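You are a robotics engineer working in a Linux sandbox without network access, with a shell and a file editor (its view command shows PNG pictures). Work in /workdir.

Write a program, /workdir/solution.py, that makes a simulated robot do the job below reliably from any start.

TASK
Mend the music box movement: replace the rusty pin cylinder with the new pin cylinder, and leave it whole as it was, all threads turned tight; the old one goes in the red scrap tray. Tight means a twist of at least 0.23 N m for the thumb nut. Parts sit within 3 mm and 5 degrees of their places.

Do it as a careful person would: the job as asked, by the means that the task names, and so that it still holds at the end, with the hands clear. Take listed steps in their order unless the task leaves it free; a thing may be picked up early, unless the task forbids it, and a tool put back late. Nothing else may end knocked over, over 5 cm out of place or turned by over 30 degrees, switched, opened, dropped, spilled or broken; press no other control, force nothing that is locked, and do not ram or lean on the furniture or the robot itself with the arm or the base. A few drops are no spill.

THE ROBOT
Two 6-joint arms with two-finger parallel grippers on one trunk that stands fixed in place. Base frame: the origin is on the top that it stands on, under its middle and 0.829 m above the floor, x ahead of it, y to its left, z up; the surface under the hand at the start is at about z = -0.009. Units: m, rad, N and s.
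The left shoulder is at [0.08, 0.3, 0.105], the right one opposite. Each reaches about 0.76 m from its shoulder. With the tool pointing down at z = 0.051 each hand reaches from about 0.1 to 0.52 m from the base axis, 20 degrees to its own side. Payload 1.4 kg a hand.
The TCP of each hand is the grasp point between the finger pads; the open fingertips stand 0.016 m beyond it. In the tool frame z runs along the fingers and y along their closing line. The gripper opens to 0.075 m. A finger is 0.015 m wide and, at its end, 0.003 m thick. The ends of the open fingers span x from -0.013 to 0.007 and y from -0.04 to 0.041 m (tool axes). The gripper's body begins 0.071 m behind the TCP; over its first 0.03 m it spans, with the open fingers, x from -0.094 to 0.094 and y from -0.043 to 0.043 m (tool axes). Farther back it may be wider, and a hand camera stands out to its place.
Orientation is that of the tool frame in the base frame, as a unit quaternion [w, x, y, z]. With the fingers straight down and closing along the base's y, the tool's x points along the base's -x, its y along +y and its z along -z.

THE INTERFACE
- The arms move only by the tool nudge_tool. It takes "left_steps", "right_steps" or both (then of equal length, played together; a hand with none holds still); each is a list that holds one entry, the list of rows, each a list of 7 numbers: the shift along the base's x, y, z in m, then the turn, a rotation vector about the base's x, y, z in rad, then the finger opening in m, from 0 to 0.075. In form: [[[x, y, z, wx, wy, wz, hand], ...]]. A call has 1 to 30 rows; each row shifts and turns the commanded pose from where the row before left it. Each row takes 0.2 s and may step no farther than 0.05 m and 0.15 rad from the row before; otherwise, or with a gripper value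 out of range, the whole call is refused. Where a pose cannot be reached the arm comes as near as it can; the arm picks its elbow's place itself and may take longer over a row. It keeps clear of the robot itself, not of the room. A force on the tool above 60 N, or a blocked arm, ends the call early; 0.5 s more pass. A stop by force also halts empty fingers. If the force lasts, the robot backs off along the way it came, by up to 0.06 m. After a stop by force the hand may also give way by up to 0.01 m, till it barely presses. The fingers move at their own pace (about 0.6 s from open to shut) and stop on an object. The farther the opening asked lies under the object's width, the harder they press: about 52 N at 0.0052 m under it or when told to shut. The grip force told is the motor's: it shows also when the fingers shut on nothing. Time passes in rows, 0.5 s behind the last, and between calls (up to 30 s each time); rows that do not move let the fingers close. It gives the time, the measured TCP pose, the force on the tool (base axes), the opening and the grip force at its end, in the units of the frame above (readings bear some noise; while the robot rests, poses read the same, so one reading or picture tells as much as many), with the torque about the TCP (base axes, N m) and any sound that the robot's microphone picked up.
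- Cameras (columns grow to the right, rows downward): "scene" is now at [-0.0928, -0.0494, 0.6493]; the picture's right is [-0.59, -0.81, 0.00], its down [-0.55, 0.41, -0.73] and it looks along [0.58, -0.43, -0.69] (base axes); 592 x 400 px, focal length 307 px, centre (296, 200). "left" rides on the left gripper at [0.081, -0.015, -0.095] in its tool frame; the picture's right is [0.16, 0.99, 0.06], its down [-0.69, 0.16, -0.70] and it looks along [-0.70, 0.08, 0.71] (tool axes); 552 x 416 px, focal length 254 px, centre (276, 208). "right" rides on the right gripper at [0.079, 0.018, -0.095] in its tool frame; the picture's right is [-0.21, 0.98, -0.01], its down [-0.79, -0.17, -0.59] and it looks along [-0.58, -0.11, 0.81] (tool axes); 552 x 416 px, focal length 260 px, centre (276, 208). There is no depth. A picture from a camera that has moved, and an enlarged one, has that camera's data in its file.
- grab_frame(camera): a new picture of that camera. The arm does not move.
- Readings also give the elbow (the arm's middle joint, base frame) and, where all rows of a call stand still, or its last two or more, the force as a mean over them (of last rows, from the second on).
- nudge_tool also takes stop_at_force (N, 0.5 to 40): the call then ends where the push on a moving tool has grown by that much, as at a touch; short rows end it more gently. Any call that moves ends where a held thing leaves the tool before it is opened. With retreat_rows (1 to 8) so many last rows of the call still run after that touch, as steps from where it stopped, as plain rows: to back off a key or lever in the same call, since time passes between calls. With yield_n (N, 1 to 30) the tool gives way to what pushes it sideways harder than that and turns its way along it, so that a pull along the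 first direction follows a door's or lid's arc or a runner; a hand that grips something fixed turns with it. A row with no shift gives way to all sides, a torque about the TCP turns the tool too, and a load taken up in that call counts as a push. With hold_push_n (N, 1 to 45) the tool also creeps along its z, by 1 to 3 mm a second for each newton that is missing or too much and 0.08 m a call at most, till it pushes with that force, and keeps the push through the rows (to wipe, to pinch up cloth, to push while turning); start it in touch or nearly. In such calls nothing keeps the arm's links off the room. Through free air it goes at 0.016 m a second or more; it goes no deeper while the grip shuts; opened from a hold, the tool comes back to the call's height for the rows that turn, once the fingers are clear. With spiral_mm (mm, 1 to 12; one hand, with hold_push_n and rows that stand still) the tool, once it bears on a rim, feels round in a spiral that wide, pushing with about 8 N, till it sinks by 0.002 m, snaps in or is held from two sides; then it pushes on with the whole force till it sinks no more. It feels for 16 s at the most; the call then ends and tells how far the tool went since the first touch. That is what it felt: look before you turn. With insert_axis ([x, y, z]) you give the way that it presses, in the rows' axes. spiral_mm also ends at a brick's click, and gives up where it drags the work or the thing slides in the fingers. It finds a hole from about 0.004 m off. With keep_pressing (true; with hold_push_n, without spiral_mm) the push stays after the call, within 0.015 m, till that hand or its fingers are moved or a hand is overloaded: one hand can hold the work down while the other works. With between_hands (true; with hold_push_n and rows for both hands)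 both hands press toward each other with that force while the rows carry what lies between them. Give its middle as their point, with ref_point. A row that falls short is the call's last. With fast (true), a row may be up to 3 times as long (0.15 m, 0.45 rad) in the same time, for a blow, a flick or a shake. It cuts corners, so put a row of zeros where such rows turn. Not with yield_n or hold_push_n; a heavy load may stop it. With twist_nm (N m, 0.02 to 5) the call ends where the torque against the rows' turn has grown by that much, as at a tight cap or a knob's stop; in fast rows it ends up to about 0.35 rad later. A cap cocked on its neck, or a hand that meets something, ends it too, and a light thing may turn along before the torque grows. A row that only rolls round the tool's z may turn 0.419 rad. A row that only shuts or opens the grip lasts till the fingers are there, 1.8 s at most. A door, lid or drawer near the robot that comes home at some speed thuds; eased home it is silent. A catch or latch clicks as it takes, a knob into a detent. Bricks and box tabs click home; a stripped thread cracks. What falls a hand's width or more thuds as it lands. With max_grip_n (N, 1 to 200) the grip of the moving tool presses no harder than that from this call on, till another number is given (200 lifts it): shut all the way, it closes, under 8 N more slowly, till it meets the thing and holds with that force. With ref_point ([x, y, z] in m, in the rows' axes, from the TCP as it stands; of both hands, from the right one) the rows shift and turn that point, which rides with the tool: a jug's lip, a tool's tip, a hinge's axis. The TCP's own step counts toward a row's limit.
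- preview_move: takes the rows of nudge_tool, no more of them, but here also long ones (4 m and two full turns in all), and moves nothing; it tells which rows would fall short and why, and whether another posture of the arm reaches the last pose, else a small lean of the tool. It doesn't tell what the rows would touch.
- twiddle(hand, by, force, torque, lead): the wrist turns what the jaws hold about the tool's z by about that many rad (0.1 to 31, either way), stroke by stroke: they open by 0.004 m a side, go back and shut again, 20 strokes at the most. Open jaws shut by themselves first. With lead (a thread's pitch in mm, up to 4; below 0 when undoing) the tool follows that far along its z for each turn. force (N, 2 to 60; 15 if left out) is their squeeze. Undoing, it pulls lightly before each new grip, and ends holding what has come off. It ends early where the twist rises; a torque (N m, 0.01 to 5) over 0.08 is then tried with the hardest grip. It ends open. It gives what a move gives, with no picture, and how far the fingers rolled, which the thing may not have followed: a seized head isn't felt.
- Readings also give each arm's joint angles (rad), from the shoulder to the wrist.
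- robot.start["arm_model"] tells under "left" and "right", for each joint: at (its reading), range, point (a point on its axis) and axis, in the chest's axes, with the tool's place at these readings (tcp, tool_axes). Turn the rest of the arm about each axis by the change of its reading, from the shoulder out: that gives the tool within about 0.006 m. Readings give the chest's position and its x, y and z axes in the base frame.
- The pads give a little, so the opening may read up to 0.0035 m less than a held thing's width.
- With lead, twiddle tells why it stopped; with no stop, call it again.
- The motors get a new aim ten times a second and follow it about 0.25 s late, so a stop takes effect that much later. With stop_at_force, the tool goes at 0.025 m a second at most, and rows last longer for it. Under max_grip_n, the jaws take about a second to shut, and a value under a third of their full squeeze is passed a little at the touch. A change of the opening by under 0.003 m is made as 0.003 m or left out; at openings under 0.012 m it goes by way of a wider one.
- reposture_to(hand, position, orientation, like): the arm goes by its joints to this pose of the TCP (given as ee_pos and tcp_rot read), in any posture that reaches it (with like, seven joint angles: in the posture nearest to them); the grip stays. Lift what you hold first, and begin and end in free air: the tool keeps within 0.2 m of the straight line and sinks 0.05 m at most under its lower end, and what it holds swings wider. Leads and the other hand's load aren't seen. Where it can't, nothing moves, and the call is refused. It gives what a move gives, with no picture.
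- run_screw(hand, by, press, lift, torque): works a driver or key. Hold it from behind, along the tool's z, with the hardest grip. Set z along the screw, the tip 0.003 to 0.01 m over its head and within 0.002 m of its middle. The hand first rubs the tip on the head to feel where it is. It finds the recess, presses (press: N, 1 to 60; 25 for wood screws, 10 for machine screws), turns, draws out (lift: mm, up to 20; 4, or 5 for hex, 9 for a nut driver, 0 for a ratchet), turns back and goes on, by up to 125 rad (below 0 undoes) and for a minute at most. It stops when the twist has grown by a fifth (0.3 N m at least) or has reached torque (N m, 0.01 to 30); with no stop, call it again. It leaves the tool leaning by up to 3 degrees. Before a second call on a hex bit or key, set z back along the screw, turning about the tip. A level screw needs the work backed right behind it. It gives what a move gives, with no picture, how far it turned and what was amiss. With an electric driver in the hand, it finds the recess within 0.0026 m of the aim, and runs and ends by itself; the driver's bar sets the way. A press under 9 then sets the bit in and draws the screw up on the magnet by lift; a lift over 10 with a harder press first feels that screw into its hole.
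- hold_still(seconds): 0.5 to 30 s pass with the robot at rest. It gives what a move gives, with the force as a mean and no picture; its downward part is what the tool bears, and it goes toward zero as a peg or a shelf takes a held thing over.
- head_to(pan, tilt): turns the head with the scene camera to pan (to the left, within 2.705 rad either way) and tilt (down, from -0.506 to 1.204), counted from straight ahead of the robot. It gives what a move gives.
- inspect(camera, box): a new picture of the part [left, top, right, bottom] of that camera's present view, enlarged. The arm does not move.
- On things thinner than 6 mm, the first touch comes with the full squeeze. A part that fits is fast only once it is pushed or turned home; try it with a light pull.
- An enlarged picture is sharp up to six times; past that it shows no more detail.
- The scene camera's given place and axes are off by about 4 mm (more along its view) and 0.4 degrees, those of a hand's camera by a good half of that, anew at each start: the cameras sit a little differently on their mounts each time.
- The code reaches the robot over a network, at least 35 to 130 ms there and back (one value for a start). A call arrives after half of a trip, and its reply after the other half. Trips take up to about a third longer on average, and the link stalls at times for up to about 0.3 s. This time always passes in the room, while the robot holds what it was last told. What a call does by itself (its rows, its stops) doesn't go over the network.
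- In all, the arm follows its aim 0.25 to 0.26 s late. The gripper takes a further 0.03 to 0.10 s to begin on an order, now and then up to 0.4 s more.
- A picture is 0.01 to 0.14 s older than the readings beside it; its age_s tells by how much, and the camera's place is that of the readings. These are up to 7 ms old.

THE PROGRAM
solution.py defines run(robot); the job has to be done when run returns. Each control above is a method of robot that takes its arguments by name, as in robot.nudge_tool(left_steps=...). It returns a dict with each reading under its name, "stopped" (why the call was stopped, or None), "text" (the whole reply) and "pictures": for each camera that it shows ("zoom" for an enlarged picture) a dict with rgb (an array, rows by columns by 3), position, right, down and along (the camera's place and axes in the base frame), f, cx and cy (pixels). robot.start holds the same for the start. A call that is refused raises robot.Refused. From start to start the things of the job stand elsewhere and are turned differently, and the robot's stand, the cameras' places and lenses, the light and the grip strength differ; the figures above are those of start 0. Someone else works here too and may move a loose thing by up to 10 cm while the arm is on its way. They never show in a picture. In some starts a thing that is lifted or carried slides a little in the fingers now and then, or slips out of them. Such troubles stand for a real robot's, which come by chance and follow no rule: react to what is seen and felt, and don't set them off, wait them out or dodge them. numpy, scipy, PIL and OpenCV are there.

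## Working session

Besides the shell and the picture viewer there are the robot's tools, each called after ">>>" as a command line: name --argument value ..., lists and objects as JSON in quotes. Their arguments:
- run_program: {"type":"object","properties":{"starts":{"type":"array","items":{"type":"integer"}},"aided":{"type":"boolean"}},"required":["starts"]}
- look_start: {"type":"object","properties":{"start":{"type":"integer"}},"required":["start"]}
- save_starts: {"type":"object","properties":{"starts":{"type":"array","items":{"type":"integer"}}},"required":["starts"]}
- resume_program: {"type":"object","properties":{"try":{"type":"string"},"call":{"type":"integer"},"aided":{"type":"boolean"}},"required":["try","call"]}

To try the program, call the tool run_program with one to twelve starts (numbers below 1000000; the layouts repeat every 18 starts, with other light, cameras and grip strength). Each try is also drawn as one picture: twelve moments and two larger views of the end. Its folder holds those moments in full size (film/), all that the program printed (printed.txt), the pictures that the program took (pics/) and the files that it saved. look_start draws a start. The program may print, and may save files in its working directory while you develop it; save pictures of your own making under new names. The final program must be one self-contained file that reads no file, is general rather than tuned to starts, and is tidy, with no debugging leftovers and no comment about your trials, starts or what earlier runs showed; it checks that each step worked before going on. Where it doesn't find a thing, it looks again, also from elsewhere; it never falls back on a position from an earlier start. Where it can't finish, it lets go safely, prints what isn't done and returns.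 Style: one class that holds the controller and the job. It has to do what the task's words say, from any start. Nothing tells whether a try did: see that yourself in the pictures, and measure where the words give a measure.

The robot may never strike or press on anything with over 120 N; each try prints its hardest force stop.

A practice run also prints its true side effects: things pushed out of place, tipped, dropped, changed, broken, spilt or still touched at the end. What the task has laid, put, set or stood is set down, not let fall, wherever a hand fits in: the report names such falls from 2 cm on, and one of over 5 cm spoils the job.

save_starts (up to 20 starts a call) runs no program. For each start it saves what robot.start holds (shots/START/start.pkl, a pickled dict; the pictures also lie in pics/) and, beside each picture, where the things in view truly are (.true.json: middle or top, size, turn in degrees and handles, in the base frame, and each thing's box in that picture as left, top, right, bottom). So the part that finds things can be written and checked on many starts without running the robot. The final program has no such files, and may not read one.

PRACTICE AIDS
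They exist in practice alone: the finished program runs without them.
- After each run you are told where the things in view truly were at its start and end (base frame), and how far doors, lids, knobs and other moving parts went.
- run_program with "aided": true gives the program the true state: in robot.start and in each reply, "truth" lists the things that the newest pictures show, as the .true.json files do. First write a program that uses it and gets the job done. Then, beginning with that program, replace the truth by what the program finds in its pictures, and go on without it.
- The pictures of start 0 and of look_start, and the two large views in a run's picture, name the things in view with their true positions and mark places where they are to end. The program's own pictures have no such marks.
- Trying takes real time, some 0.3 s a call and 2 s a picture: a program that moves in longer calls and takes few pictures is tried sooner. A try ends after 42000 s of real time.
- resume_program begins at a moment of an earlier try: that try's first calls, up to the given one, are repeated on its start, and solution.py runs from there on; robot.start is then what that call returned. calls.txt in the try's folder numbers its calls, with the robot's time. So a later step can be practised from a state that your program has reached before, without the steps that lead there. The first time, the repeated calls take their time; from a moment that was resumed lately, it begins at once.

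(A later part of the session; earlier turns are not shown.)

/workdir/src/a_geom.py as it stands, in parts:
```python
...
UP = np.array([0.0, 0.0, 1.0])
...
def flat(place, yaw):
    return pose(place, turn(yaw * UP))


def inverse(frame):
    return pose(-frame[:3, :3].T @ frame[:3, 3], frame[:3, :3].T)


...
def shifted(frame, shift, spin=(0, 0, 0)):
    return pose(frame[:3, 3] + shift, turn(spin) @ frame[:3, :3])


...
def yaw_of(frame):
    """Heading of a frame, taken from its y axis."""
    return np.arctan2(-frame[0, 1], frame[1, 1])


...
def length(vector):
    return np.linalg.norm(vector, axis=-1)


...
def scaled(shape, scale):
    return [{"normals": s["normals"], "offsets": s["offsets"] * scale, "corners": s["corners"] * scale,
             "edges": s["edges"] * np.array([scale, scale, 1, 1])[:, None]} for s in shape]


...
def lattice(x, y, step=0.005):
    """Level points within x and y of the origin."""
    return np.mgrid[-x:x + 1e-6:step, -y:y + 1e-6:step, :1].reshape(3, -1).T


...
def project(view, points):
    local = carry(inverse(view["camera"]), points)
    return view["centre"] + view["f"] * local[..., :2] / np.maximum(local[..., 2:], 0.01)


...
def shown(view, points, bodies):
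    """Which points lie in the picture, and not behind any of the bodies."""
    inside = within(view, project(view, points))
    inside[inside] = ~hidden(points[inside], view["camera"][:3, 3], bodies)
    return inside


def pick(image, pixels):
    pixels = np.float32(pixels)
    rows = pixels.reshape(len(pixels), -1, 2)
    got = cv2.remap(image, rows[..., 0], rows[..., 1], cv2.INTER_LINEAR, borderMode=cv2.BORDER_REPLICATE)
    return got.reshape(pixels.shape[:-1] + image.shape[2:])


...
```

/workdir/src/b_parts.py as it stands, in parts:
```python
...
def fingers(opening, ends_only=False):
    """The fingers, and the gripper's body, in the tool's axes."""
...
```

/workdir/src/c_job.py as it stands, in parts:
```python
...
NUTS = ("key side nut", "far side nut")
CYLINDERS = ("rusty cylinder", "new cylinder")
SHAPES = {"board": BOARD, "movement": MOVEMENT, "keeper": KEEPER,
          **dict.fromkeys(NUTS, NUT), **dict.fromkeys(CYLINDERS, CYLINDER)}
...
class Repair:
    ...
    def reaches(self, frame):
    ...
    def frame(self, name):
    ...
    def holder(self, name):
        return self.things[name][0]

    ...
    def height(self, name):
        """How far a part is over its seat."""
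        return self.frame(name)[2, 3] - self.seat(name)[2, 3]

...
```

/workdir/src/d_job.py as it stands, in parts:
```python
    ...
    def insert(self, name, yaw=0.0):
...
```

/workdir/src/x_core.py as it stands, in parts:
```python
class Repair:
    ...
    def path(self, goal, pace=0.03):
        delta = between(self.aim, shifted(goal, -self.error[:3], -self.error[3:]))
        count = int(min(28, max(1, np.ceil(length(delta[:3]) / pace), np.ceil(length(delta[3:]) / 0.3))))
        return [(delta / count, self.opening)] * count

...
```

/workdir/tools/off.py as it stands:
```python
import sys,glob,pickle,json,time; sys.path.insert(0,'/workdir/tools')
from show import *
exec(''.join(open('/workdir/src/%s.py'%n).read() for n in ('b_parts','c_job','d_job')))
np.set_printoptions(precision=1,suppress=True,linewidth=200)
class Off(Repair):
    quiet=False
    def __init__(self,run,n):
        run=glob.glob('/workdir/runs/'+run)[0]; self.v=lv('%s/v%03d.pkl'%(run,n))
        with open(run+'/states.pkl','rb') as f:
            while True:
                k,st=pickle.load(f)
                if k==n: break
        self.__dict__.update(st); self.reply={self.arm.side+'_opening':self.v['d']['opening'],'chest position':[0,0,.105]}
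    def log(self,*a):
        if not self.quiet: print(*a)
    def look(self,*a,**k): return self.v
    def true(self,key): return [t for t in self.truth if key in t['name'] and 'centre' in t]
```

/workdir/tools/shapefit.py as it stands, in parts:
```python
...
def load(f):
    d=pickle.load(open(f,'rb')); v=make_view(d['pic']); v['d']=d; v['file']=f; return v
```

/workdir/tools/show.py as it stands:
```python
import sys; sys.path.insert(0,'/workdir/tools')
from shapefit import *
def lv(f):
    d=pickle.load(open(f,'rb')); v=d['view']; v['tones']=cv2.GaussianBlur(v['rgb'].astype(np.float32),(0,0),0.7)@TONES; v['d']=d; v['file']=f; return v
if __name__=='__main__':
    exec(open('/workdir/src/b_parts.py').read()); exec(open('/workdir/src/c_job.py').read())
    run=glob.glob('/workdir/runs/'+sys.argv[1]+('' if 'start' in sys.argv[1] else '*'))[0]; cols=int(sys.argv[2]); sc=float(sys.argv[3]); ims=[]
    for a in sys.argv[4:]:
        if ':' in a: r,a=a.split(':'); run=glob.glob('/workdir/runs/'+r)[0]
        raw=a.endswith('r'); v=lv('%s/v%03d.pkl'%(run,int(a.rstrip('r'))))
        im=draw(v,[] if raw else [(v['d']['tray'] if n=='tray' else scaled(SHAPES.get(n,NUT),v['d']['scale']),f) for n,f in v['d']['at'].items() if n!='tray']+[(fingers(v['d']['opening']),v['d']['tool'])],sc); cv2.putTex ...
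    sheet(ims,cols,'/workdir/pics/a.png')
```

```bash
cd /workdir && cat > /tmp/h.py <<'E'
import sys; sys.path.insert(0,'/workdir/tools')
from off import *
def states(run):
    with open(glob.glob('/workdir/runs/'+run)[0]+'/states.pkl','rb') as f:
        while True:
            try: yield pickle.load(f)
            except EOFError: return
for run in sys.argv[1:]:
    j=Repair.__new__(Repair); out={n:[] for n in NUTS}; last={}
    for n,st in states(run):
        j.__dict__.update(st)
        if 'movement' not in j.things: continue
        for nm in NUTS:
            if j.holder(nm)=='movement':
                h=round(j.height(nm)*1000,1)
                if h!=last.get(nm): out[nm].append('%d:%.1f'%(n,h)); last[nm]=h
    print(run,'scale %.3f'%j.scale)
    for nm in NUTS: print('  ',' '.join(out[nm]))
E
python3 /tmp/h.py 024_start15 024_start13 024_start6 024_start3 024_start17; ./lg 024_start16 | grep "out of reach" | head -3 | cut -c100-400;  grep -c "out of reach" runs/024*/log.txt; grep -A8 "^ *233\b" runs/024_start16/calls.txt | head -5 | cut -c1-600
```

```text
024_start15 scale 1.017
   5:0.0 14:-0.3 17:-1.3 21:-0.7 24:-0.6 26:-0.5 29:0.4 32:0.7 35:0.6 38:1.7 41:2.1 44:2.7 47:3.4 50:4.0 53:3.9 56:3.8 58:4.1 66:4.3 72:3.9 75:4.1 77:4.3 79:3.9 82:4.0 85:4.1 91:3.9 93:4.2 95:4.0 98:4.2 101:4.3 104:4.4 107:4.0 110:4.3 358:5.1 361:4.3 364:3.8 367:3.1 370:2.6 373:2.1 376:1.2 379:0.7 382:0.1 387:-0.9 390:-0.7 404:-0.8
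   5:0.0 125:0.7 128:1.1 131:1.0 135:1.3 138:2.0 141:2.8 144:3.2 147:3.9 150:4.6 153:4.9 156:5.1 159:4.9 162:4.8 298:7.0 301:4.6 304:3.6 307:3.4 310:2.5 313:1.9 316:1.6 319:0.9 322:0.5 327:-0.4 328:-0.3 404:-0.0 408:-0.7 410:-1.1
024_start13 scale 0.961
   5:-0.0 14:0.6 16:0.5 20:0.6 22:0.7 25:1.3 30:1.7 32:1.8 35:2.6 40:3.1 42:3.2 45:3.8 50:4.3 52:4.5 55:5.1 57:5.0 60:5.5 65:6.0 67:6.2 70:6.0 72:6.1 362:6.6
   5:-0.0 95:0.2 98:-0.0 101:0.7 103:0.6 106:1.2 109:1.8 112:2.6 115:3.3 120:3.9 122:3.8 125:4.5 127:4.4 130:5.3 133:5.7 136:6.2 138:6.4 147:4.6 151:6.1 153:6.2 156:6.7 158:6.6 290:8.4 293:5.5 295:5.6 298:5.0 301:4.4 304:3.8 307:3.0 313:2.1 316:1.2 319:0.7 322:0.4 325:-0.4 330:-1.0 331:-0.5 333:-0.4
024_start6 scale 0.963
   5:0.0 14:0.1 17:0.2 21:0.4 24:0.3 27:0.8 32:1.6 34:1.8 37:2.2 42:2.7 45:3.2 48:3.9 51:4.7 54:4.8 57:4.7 60:4.8
   5:0.0 76:-0.1 80:0.8 83:0.6 87:0.7 89:0.6 92:1.3 95:2.0 98:2.8 101:3.2 104:4.2 106:4.0 109:4.6 112:5.3 115:5.9 118:6.3 123:6.2 279:8.1 284:2.9
024_start3 scale 1.029
   5:0.0 14:0.8 18:1.5 22:1.2 28:1.7 30:1.5 33:2.5 36:2.2 39:2.7 41:2.5 44:3.4 47:4.1 50:4.6 53:4.7 56:4.8 62:4.6 65:5.0 338:5.6 341:4.7 343:4.6 346:4.7 349:3.6 352:2.9 355:2.6 358:1.8 361:1.1 366:-0.3 367:-0.2 369:-0.3 371:-0.2
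   5:0.0 80:0.3 83:1.2 87:1.6 90:2.3 93:3.4 96:3.9 99:4.1 102:5.0 105:5.6 108:5.4 111:5.6 114:5.8 117:6.1 120:5.9 274:5.1 277:4.8 280:4.0 285:3.7 287:3.4 290:3.1 292:2.9 295:2.7 298:1.9 302:1.5 305:1.2 307:1.0 312:-1.2 313:-1.9 315:-2.1 378:-1.0 382:-0.8 385:0.2
024_start17 scale 1.010
   5:0.0 16:0.1 20:0.9 22:0.4 25:0.8 27:1.0 30:1.6 32:1.4 35:2.3 37:1.9 40:2.7 43:3.4 46:4.1 49:4.6 52:5.2 55:5.9 58:6.1 60:6.3 345:7.2 348:5.5 354:5.0 356:4.7 359:4.5 361:4.3 364:3.7 369:3.2 371:3.0 374:2.6 377:2.2 380:1.4 383:0.6 387:-0.7 388:-0.4 390:-0.1 400:-0.4
   5:0.0 75:0.5 79:1.5 81:1.2 85:1.6 87:1.5 90:2.5 93:2.1 96:3.3 98:2.8 101:4.0 104:4.1 107:4.8 110:5.4 113:6.3 116:6.7 119:6.9 122:7.0 124:6.7 275:5.9 278:5.5 281:5.4 284:5.0 287:4.4 290:3.6 293:3.5 296:2.5 299:1.9 302:1.4 305:0.8 310:-0.1 311:-0.2 404:-0.8 408:-0.3
 2] Mz 0.07 op 37.0 0 ['right hand out of reach approached as far as the arm can: row 2 (row 2: joint 6 at its end (1 is at the shoulder); short by 0.018 m and 0.017 rad)']
 3 2] Mz 0.06 op 37.0 0 ['right hand out of reach approached as far as the arm can: row 1 (row 1: joint 6 at its end (1 is at the shoulder); short by 0.01 m and 0.017 rad)']
 1] Mz 0.0 op 37.0 0 ['right hand out of reach approached as far as the arm can: row 1 (row 1: joint 6 at its end (1 is at the shoulder); short by 0.02 m and 0.035 rad)']
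runs/024_start11/log.txt:0
runs/024_start13/log.txt:0
runs/024_start15/log.txt:0
runs/024_start16/log.txt:17
runs/024_start17/log.txt:0
runs/024_start19/log.txt:0
runs/024_start3/log.txt:0
runs/024_start6/log.txt:0
233 383.2 s nudge_tool
234 384.1 s nudge_tool
235 384.9 s nudge_tool
236 385.8 s nudge_tool
237 385.8 s inspect
```

```bash
cd /workdir && ./lgs 024_start19 298 312 170; ./lgs 024_start13 138 152 150; python3 tools/show.py 024_start6 3 0.8 286r 287r 299r 255r 024_start19:307r 024_start15:277r
```

```text
#298 key side [1.7 0.2 0.4] [-0.1 0.2 0] S0.85 hand [1.6 -3.7 41.7]
 #299 r=[4.3 -5.1 -7.5] [-0.9 0.8 0] n1 op38 -> [229.6 -345.8 48.3] [-1.4 -1.6 27.6] F [-1 1 2] Mz -0.04 op 38.7 0 
 #300 r=[0 0 -22] [-0.1 0 0] n12 op38 -> [229.3 -347 23.4] [-1.8 -1.2 27.9] F [-1 0 0] Mz 0.05 op 38.7 0 
#301 key side [0 0.5 0.1] S0.74 hand [0 0.8 8.8]
 #302 g40 r=[0 0 0] [0 0 0] n1 op0 -> [229.5 -346.8 23.4] [-1.8 -1.2 27.9] F [0 -1 0] Mz -0.01 op 22.9 36 
 #303 r=[0 0 13.3] [0 0 0] n9 op0 -> [228.7 -347.1 34.9] [-1.7 -1.1 27.6] F [-2 -1 -2] Mz 0.03 op 22.9 36 
#304 key side [0.2 -0.2 0.1] [-0.6 0.2 0] S0.74 hand [0.1 0.2 8.7]
 #305 r=[55.4 55.7 68.6] [-0.6 3 87] n10 op0 -> [243.5 -332.7 113.4] [-1.4 -1.3 49.6] F [0 0 0] Mz 0.01 op 0.3 0  5 the held thing left the tool; RESET 
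LookupError: the key side nut slipped out of the fingers
 #306 r=[16.4 -3.1 1.7] [1.2 -1.6 -62] n6 op70 -> [256 -335.1 115.1] [-1.7 -0.7 -11.6] F [-3 2 -1] Mz 0.02 op 69.8 0 
#307 key side [0 3.3 -0.8] [-0.1 0 0] S0.86 hand [19.3 -26.9 101.4]
key side [1.5 -1.7 0.7] S0.27 hand [-140.7 110.2 99.8]
key side [-0.2 7 -1.6] [0.1 0 0] S0.28 hand [17.5 -61.4 102]
key side [0.1 0.4 -0.1] S0.18 hand [-143.5 -39.5 100]
#308 key side [0.1 0 -0.4] [-0.4 0 0] S0.84 hand [19.3 -26.8 101.8]
 #309 r=[-27.3 -22 -63.8] [-1.2 2.1 59.9] n8 op38 -> [231.6 -356.6 55.1] [-1.7 -1.3 47] F [0 -1 2] Mz -0.02 op 37.8 0 
#310 key side [0.4 2.9 0.6] [0.1 0.3 0] S0.86 hand [0.2 0.8 39.7]
 #311 r=[-1.2 1.8 -28] [0.1 -0.1 0] n12 op38 -> [230 -356.2 22.5] [-1.7 -1 47.8] F [1 1 0] Mz 0.01 op 37.8 0 
#312 key side [-0.3 -0.6 -0.4] S0.72 hand [0 -0.7 7.3]
#138 far side [-0.5 0.9 0.2] S0.73 hand [-0.1 -1.4 8.7]
 #139 g40 r=[0 0 0] [6.1 1 114.4] n8 op0 -> [328.5 -174.3 79.3] [0.2 3.1 23.2] F [-2 0 1] Mz -0.09 op 21.8 35 
 #140 r=[0 0 13.2] [0 0 0] n9 op0 -> [328.9 -174.5 80.7] [-0.4 4 23.6] F [-2 -1 -5] Mz -0.04 op 21.8 35 
#141 movement [-6.5 1.8 -0.9] [0 1.1 -1.9] S0.25 hand [30.3 -50.3 78.7]
movement [-7.7 0.9 1.8] [1.1 0.1 -5] S0.63 hand [31.8 -50.6 76]
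#142 far side [-1.4 0.5 1.6] [1 -0.2 0] S0.71 hand [0.2 0.2 8.6]
 #143 r=[0 0 -4] [0 0 0] n1 op0 -> [329.3 -174.2 80.4] [-0.2 3.9 23.6] F [1 -1 -3] Mz -0.06 op 21.8 35 
 #144 r=[0 0 -4] [0 0 0] n1 op0 -> [329.9 -174.1 79.5] [-0.2 3.7 23.6] F [3 1 -1] Mz -0.07 op 21.8 35 
 #145 r=[0 0 -4] [0 0 0] n1 op0 -> [329.8 -174.1 79.3] [-0.2 3.6 23.6] F [-1 0 2] Mz 0.0 op 21.8 35 
 #146 r=[0 0 -4] [0 0 0] n1 op0 -> [330 -173.9 79.1] [-0.1 3.5 23.6] F [4 1 5] Mz -0.03 op 21.8 35 
 #147 r=[0 0 -4] [0 0 0] n1 op0 -> [330.1 -174 78.9] [0 3.2 23.5] F [4 2 8] Mz -0.02 op 21.8 35 
 #148 r=[-0.7 0.4 8.9] [0.5 0.1 -0.6] n2 op37 -> [329.8 -174.3 79.3] [0.1 3.3 23.4] F [0 -1 1] Mz 0.0 op 37.0 0 
 #149 r=[0 0 30] [0 0 0] n3 op37 -> [329.6 -174.4 105.6] [-0.1 3.8 23.4] F [-1 0 -1] Mz 0.04 op 37.0 0 
 #150 r=[-0.3 0.2 -0.1] [-7.1 0.2 -113.8] n9 op37 -> [329.7 -173.9 108.9] [0.1 3.3 -90.5] F [4 1 2] Mz 0.05 op 37.0 0 
#151 movement [3.5 -1 -2.1] [-1 0.2 -0.2] S0.68 hand [-59.5 -6.9 106.7]
far side [-2.5 -1.7 1.5] S0.77 hand [0.1 1.8 40.3]
 #152 r=[1.2 0.5 -32.2] [-0.6 0.2 -0.1] n13 op37 -> [330.2 -173.9 76.7] [-0.5 3.2 -90.7] F [0 0 0] Mz 0.04 op 37.0 0 
```

View /workdir/pics/a.png

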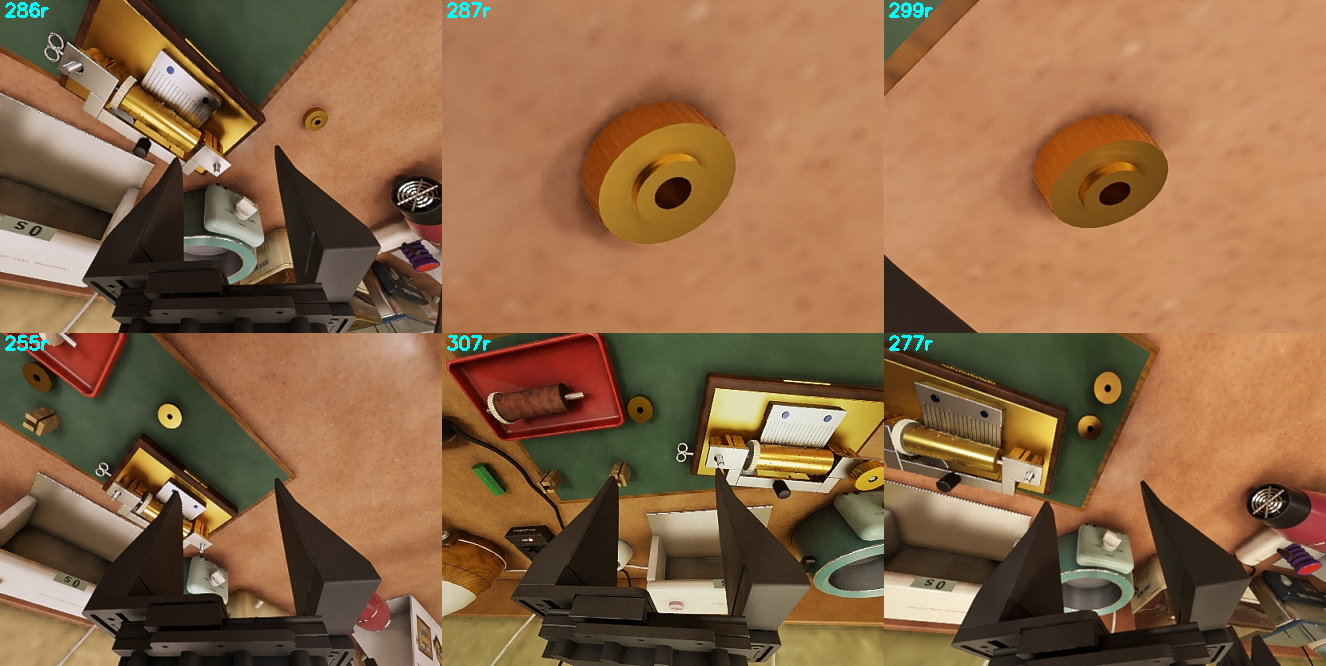

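```bash
cd /workdir && cat > /tmp/c.py <<'E'
import sys; sys.path.insert(0,'/workdir/tools')
from off import *
j=Off('024_start16',237); np.set_printoptions(precision=3)
print(j.arm.model['range'], j.v['d']['q'], j.arm.offsets)
print(j.reaches(j.frame('hand')), [j.reaches(shifted(j.frame('hand'),0,-a*UP)) for a in (-.04,-.02,.02,.04)])
for run in sorted(glob.glob('/workdir/runs/024*')):
    res={n:[] for n in CYLINDERS}
    for f in sorted(glob.glob(run+'/v*.pkl'))[6::2]:
        d=pickle.load(open(f,'rb')); v=d['view']
        if v['camera'][2,3]>.5: continue
        for n in CYLINDERS:
            if n not in d['at']: continue
            fr=d['at'][n]; pts=fr[:3,3]+lattice(.008,.024,.004)@flat(0,yaw_of(fr))[:3,:3].T
            oth=[(scaled(SHAPES[k],d['scale']),g) for k,g in d['at'].items() if k not in (n,'tray','board')]+[(fingers(d['opening']),d['tool'])]
            s=shown(v,pts,oth)
            if s.mean()>.6:
                r,g,b=np.float32(pick(v['rgb'],project(v,pts[s]))).T
                res[n].append(np.median((g-b)/np.maximum(r-b,5)))
    print(run[-8:],*[(n[:3],len(x),np.round(np.percentile(x,[0,5,50,95,100]),2).tolist()) for n,x in res.items()])
E
python3 /tmp/c.py
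```

```text
[[-2.58309, 3.01942], [-1.53589, 2.05949], [0.0, 0.0], [0.03491, 3.05433], [-1.53589, 1.53589], [0.03491, 3.10669], [-2.05949, 2.05949]] [0.635, 0.6, 0.0, 1.272, 1.312, 1.567, 2.046] [ 0.003 -0.104 -0.     0.16  -0.094 -0.014  0.048]
False [np.True_, np.True_, False, False]
_start11 ('rus', 10, [0.28, 0.29, 0.3, 0.32, 0.32]) ('new', 24, [0.57, 0.58, 0.64, 1.67, 2.38])
_start13 ('rus', 15, [0.26, 0.27, 0.28, 0.29, 0.29]) ('new', 25, [0.39, 0.46, 0.56, 0.61, 0.63])
_start15 ('rus', 11, [0.31, 0.31, 0.34, 0.35, 0.35]) ('new', 20, [0.55, 0.56, 0.63, 0.7, 0.79])
_start16 ('rus', 14, [0.34, 0.34, 0.35, 0.65, 0.66]) ('new', 6, [0.48, 0.48, 0.53, 0.58, 0.59])
_start17 ('rus', 7, [0.31, 0.32, 0.34, 0.34, 0.34]) ('new', 18, [0.57, 0.59, 0.68, 0.73, 0.75])
_start19 ('rus', 6, [0.28, 0.28, 0.29, 0.31, 0.31]) ('new', 24, [0.53, 0.54, 0.63, 0.67, 0.68])
4_start3 ('rus', 9, [0.23, 0.23, 0.25, 0.27, 0.27]) ('new', 25, [0.49, 0.52, 0.56, 0.64, 0.66])
4_start6 ('rus', 9, [0.25, 0.25, 0.27, 0.27, 0.27]) ('new', 27, [0.42, 0.45, 0.57, 0.85, 2.4])
```

```bash
cd /workdir && cat > tools/states.py <<'E'
import sys; sys.path.insert(0,'/workdir/tools')
from off import *
def states(run):
    with open(glob.glob('/workdir/runs/'+run)[0]+'/states.pkl','rb') as f:
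        while True:
            try: yield pickle.load(f)
            except EOFError: return
E
cat > /tmp/w.py <<'E'
import sys; sys.path.insert(0,'/workdir/tools')
from states import *
W={'pinv':np.r_[np.ones(7)*.04,1e-6,1e-6,1e-6],'a':np.r_[np.ones(7)*.04,.01,.01,.01],'b':np.r_[.01,.01,0,.01,.04,.04,.04,.01,.01,.01],'c':np.r_[np.ones(7)*.04,.1,.1,.1],'d':np.r_[.02,.02,0,.02,.04,.04,.04,.008,.008,.008]}
R={k:[] for k in W}; XY={k:[] for k in W}
for run in sorted(glob.glob('/workdir/runs/02[24]*')):
    j=Repair.__new__(Repair); last={}; seen={}; out={k:[] for k in W}
    for n,st in states(run.split('/')[-1]):
        j.__dict__.update(st); a=j.arm
        if not a.ready: continue
        if a.side not in last or not np.allclose(last[a.side][0],a.offsets): last[a.side]=(a.offsets,a.jacobian)
        for nm in NUTS:
            if j.holder(nm)!='room': continue
            f=j.frame(nm); loc=inverse(j.frame('hand'))@f
            if nm in seen and np.allclose(seen[nm],f): continue
            seen[nm]=f
            if length(loc[:2,3])>.01 or not .025<loc[2,3]<.05: continue
            for k,w in W.items():
                A=lambda J: np.c_[J,np.eye(6)[:,:3]]*w
                o=np.linalg.pinv(A(last[a.side][1]))@last[a.side][1]@last[a.side][0]
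                g=shifted(a.read,*np.split(A(a.jacobian)@o,2))@loc
                out[k].append((g[2,3]-j.mat-.0125*j.scale)*1000)
    print(run[-11:],*['%s %s'%(k,np.round(out[k]).astype(int)) for k in ('pinv','b')])
    for k in W: R[k]+=out[k]
for k in W: print(k,np.mean(R[k]).round(1),np.std(R[k]).round(1))
E
python3 /tmp/w.py
```

```text
/022_start0 pinv [-2 -2 -1 -3] b [-2 -1  0 -3]
022_start11 pinv [-1 -4] b [-1 -3]
/022_start4 pinv [ 1 -1 -1  1  0] b [ 0 -3 -3 -1  0]
024_start11 pinv [-2 -2 -1 -1] b [-2 -2  0 -3]
024_start13 pinv [-1 -3 -3 -2] b [-1 -2 -2 -1]
024_start15 pinv [ 2  0 -1  1  1] b [1 0 0 0 0]
024_start16 pinv [-11   4] b [-2  3]
024_start17 pinv [-5 -6 -4 -8] b [-2 -2 -1 -2]
024_start19 pinv [-1 -1 -1 -1 -1] b [-1 -1 -1 -1 -1]
/024_start3 pinv [ 0  2  1 -1] b [ 0  1  0 -3]
/024_start6 pinv [-3 -4 -2] b [-1 -2 -1]
pinv -1.6 2.7
a -1.2 1.5
b -1.1 1.2
c -1.1 1.4
d -1.1 1.3
```

```bash
cd /workdir && for r in 3 11 15 17 19; do ./lg 024_start$r | awk '/===== 6/{on=1} /===== 7/{on=0} on && /0 0 -1.2\]/{for(i=1;i<=NF;i++) if($i=="Mz") printf "%s ",$(i+1)} /LOOSEN/{print " | "$0}'; done; ./lg 024_start15 | tail -22 | cut -c1-150 | head -18; cat runs/024_start15/printed.txt
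```

```text
0.31 0.39 0.41 0.55  | LOOSEN [-0.09 -0.24 -0.33 -0.39 -0.37 -0.39 -0.37 -0.4 -0.33 -0.31 -0.32 -0.28]
0.26 0.3 0.33 0.37 0.43 0.38 0.3 0.34 0.47 0.53  | LOOSEN [-0.12 -0.31 -0.26 -0.31 -0.3 -0.3 -0.26 -0.29 -0.27 -0.28 -0.34 -0.46]
0.23 0.29 0.31 0.42 0.44 0.47 0.56  | LOOSEN [-0.09 -0.23 -0.37 -0.5 -0.42 -0.38 -0.37 -0.32 -0.36 -0.34 -0.38 -0.3]
0.24 0.34 0.38 0.43 0.47 0.41 0.32 0.4 0.48 0.54  | LOOSEN [-0.04 -0.17 -0.38 -0.34 -0.4 -0.29 -0.32 -0.26 -0.34 -0.32 -0.31 -0.36]
0.3 0.37 0.43 0.49  | LOOSEN [-0.1 -0.16 -0.1 -0.18 -0.2 -0.23 -0.27 -0.36 -0.35 -0.4 -0.46 -0.41]
 #407 r=[27.3 217.7 -41.3] [-2 -2.9 20.4] n10 op38 -> t686 [343.1 -77 111.5] [2.7 -2.7 19.8] F [2 2 2] Mz 0.05 op 38.5 0 
#408 movement [-1.4 2.6 -0.7] [0.3 -0.1 0] S0.68 hand [10.6 -59.1 103.4]
far side [0.5 0 -0.7] [0 0 0] S0.75 hand [1.9 2.8 38.4]
 #409 r=[-1 0.2 -25.9] [1.5 1.6 0.1] n12 op38 -> t690 [341.6 -75.4 80.8] [3.2 -0.8 20.1] F [-2 -2 -1] Mz 0.02 op 38.5 0 
settle [-0.3 0.1 0] [-0.3 0.2 0.2]
#410 far side [0 -1.1 -0.4] [0 0 0] S0.64 hand [0 -0.9 7.9]
 #411 max_g=200 r=[0 0 -18] [0 0 0] n4 op0 -> t691 [341.6 -75.3 80.1] [4 -2.1 20.1] F [4 2 10] Mz 0.01 op 22.9 55 
 #412 r=[0 0 0] [0 -0.1 1.4] n1 op0 -> t692 [341.7 -75.4 80.1] [4 -2.1 20.2] F [3 2 10] Mz -0.09 op 22.9 54 
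 #413 r=[0 0 0] [0 -0.1 1.4] n1 op0 -> t693 [341.2 -74.9 79.9] [3.9 -2.1 20.7] F [-2 1 9] Mz -0.23 op 22.9 54 
 #414 r=[0 0 0] [0 -0.1 1.4] n1 op0 -> t694 [341.2 -74.9 79.8] [4 -1.9 21.2] F [-2 0 7] Mz -0.37 op 22.9 55 
 #415 r=[0 0 0] [0 -0.1 1.4] n1 op0 -> t694 [340.9 -74.9 79.8] [4 -2 22.1] F [-2 0 6] Mz -0.5 op 22.9 54 
 #416 r=[0 0 0] [0 -0.1 1.4] n1 op0 -> t695 [340.9 -74.9 79.8] [4.2 -2.1 23.5] F [-2 0 8] Mz -0.42 op 22.9 55 
 #417 r=[0 0 0] [0 -0.1 1.4] n1 op0 -> t696 [341 -75 79.7] [4.3 -2 24.9] F [-2 0 7] Mz -0.38 op 22.9 55 
 #418 r=[0 0 0] [0 -0.1 1.4] n1 op0 -> t697 [341 -75 79.8] [4.3 -2.1 26.7] F [2 1 9] Mz -0.37 op 22.9 55 
 #419 r=[0 0 0] [0 -0.1 1.4] n1 op0 -> t697 [340.8 -75 79.7] [4.4 -2 28.2] F [-1 0 8] Mz -0.32 op 22.9 54 
 #420 r=[0 0 0] [0 -0.1 1.4] n1 op0 -> t698 [340.8 -75 79.6] [4.5 -1.9 29.6] F [-2 -1 8] Mz -0.36 op 22.9 55 
 #421 r=[0 0 0] [0 -0.1 1.4] n1 op0 -> t699 [340.8 -75 79.8] [4.6 -1.9 31.3] F [3 2 9] Mz -0.34 op 22.9 54 
 #422 r=[0 0 0] [0 -0.1 1.4] n1 op0 -> t700 [340.8 -75.1 79.8] [4.5 -1.9 32.7] F [-1 2 8] Mz -0.38 op 22.9 55 
Looking again: the far side nut is not where it was.
The new cylinder is in, the keeper is on, both nuts are tight and the rusty cylinder is in the tray.
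```

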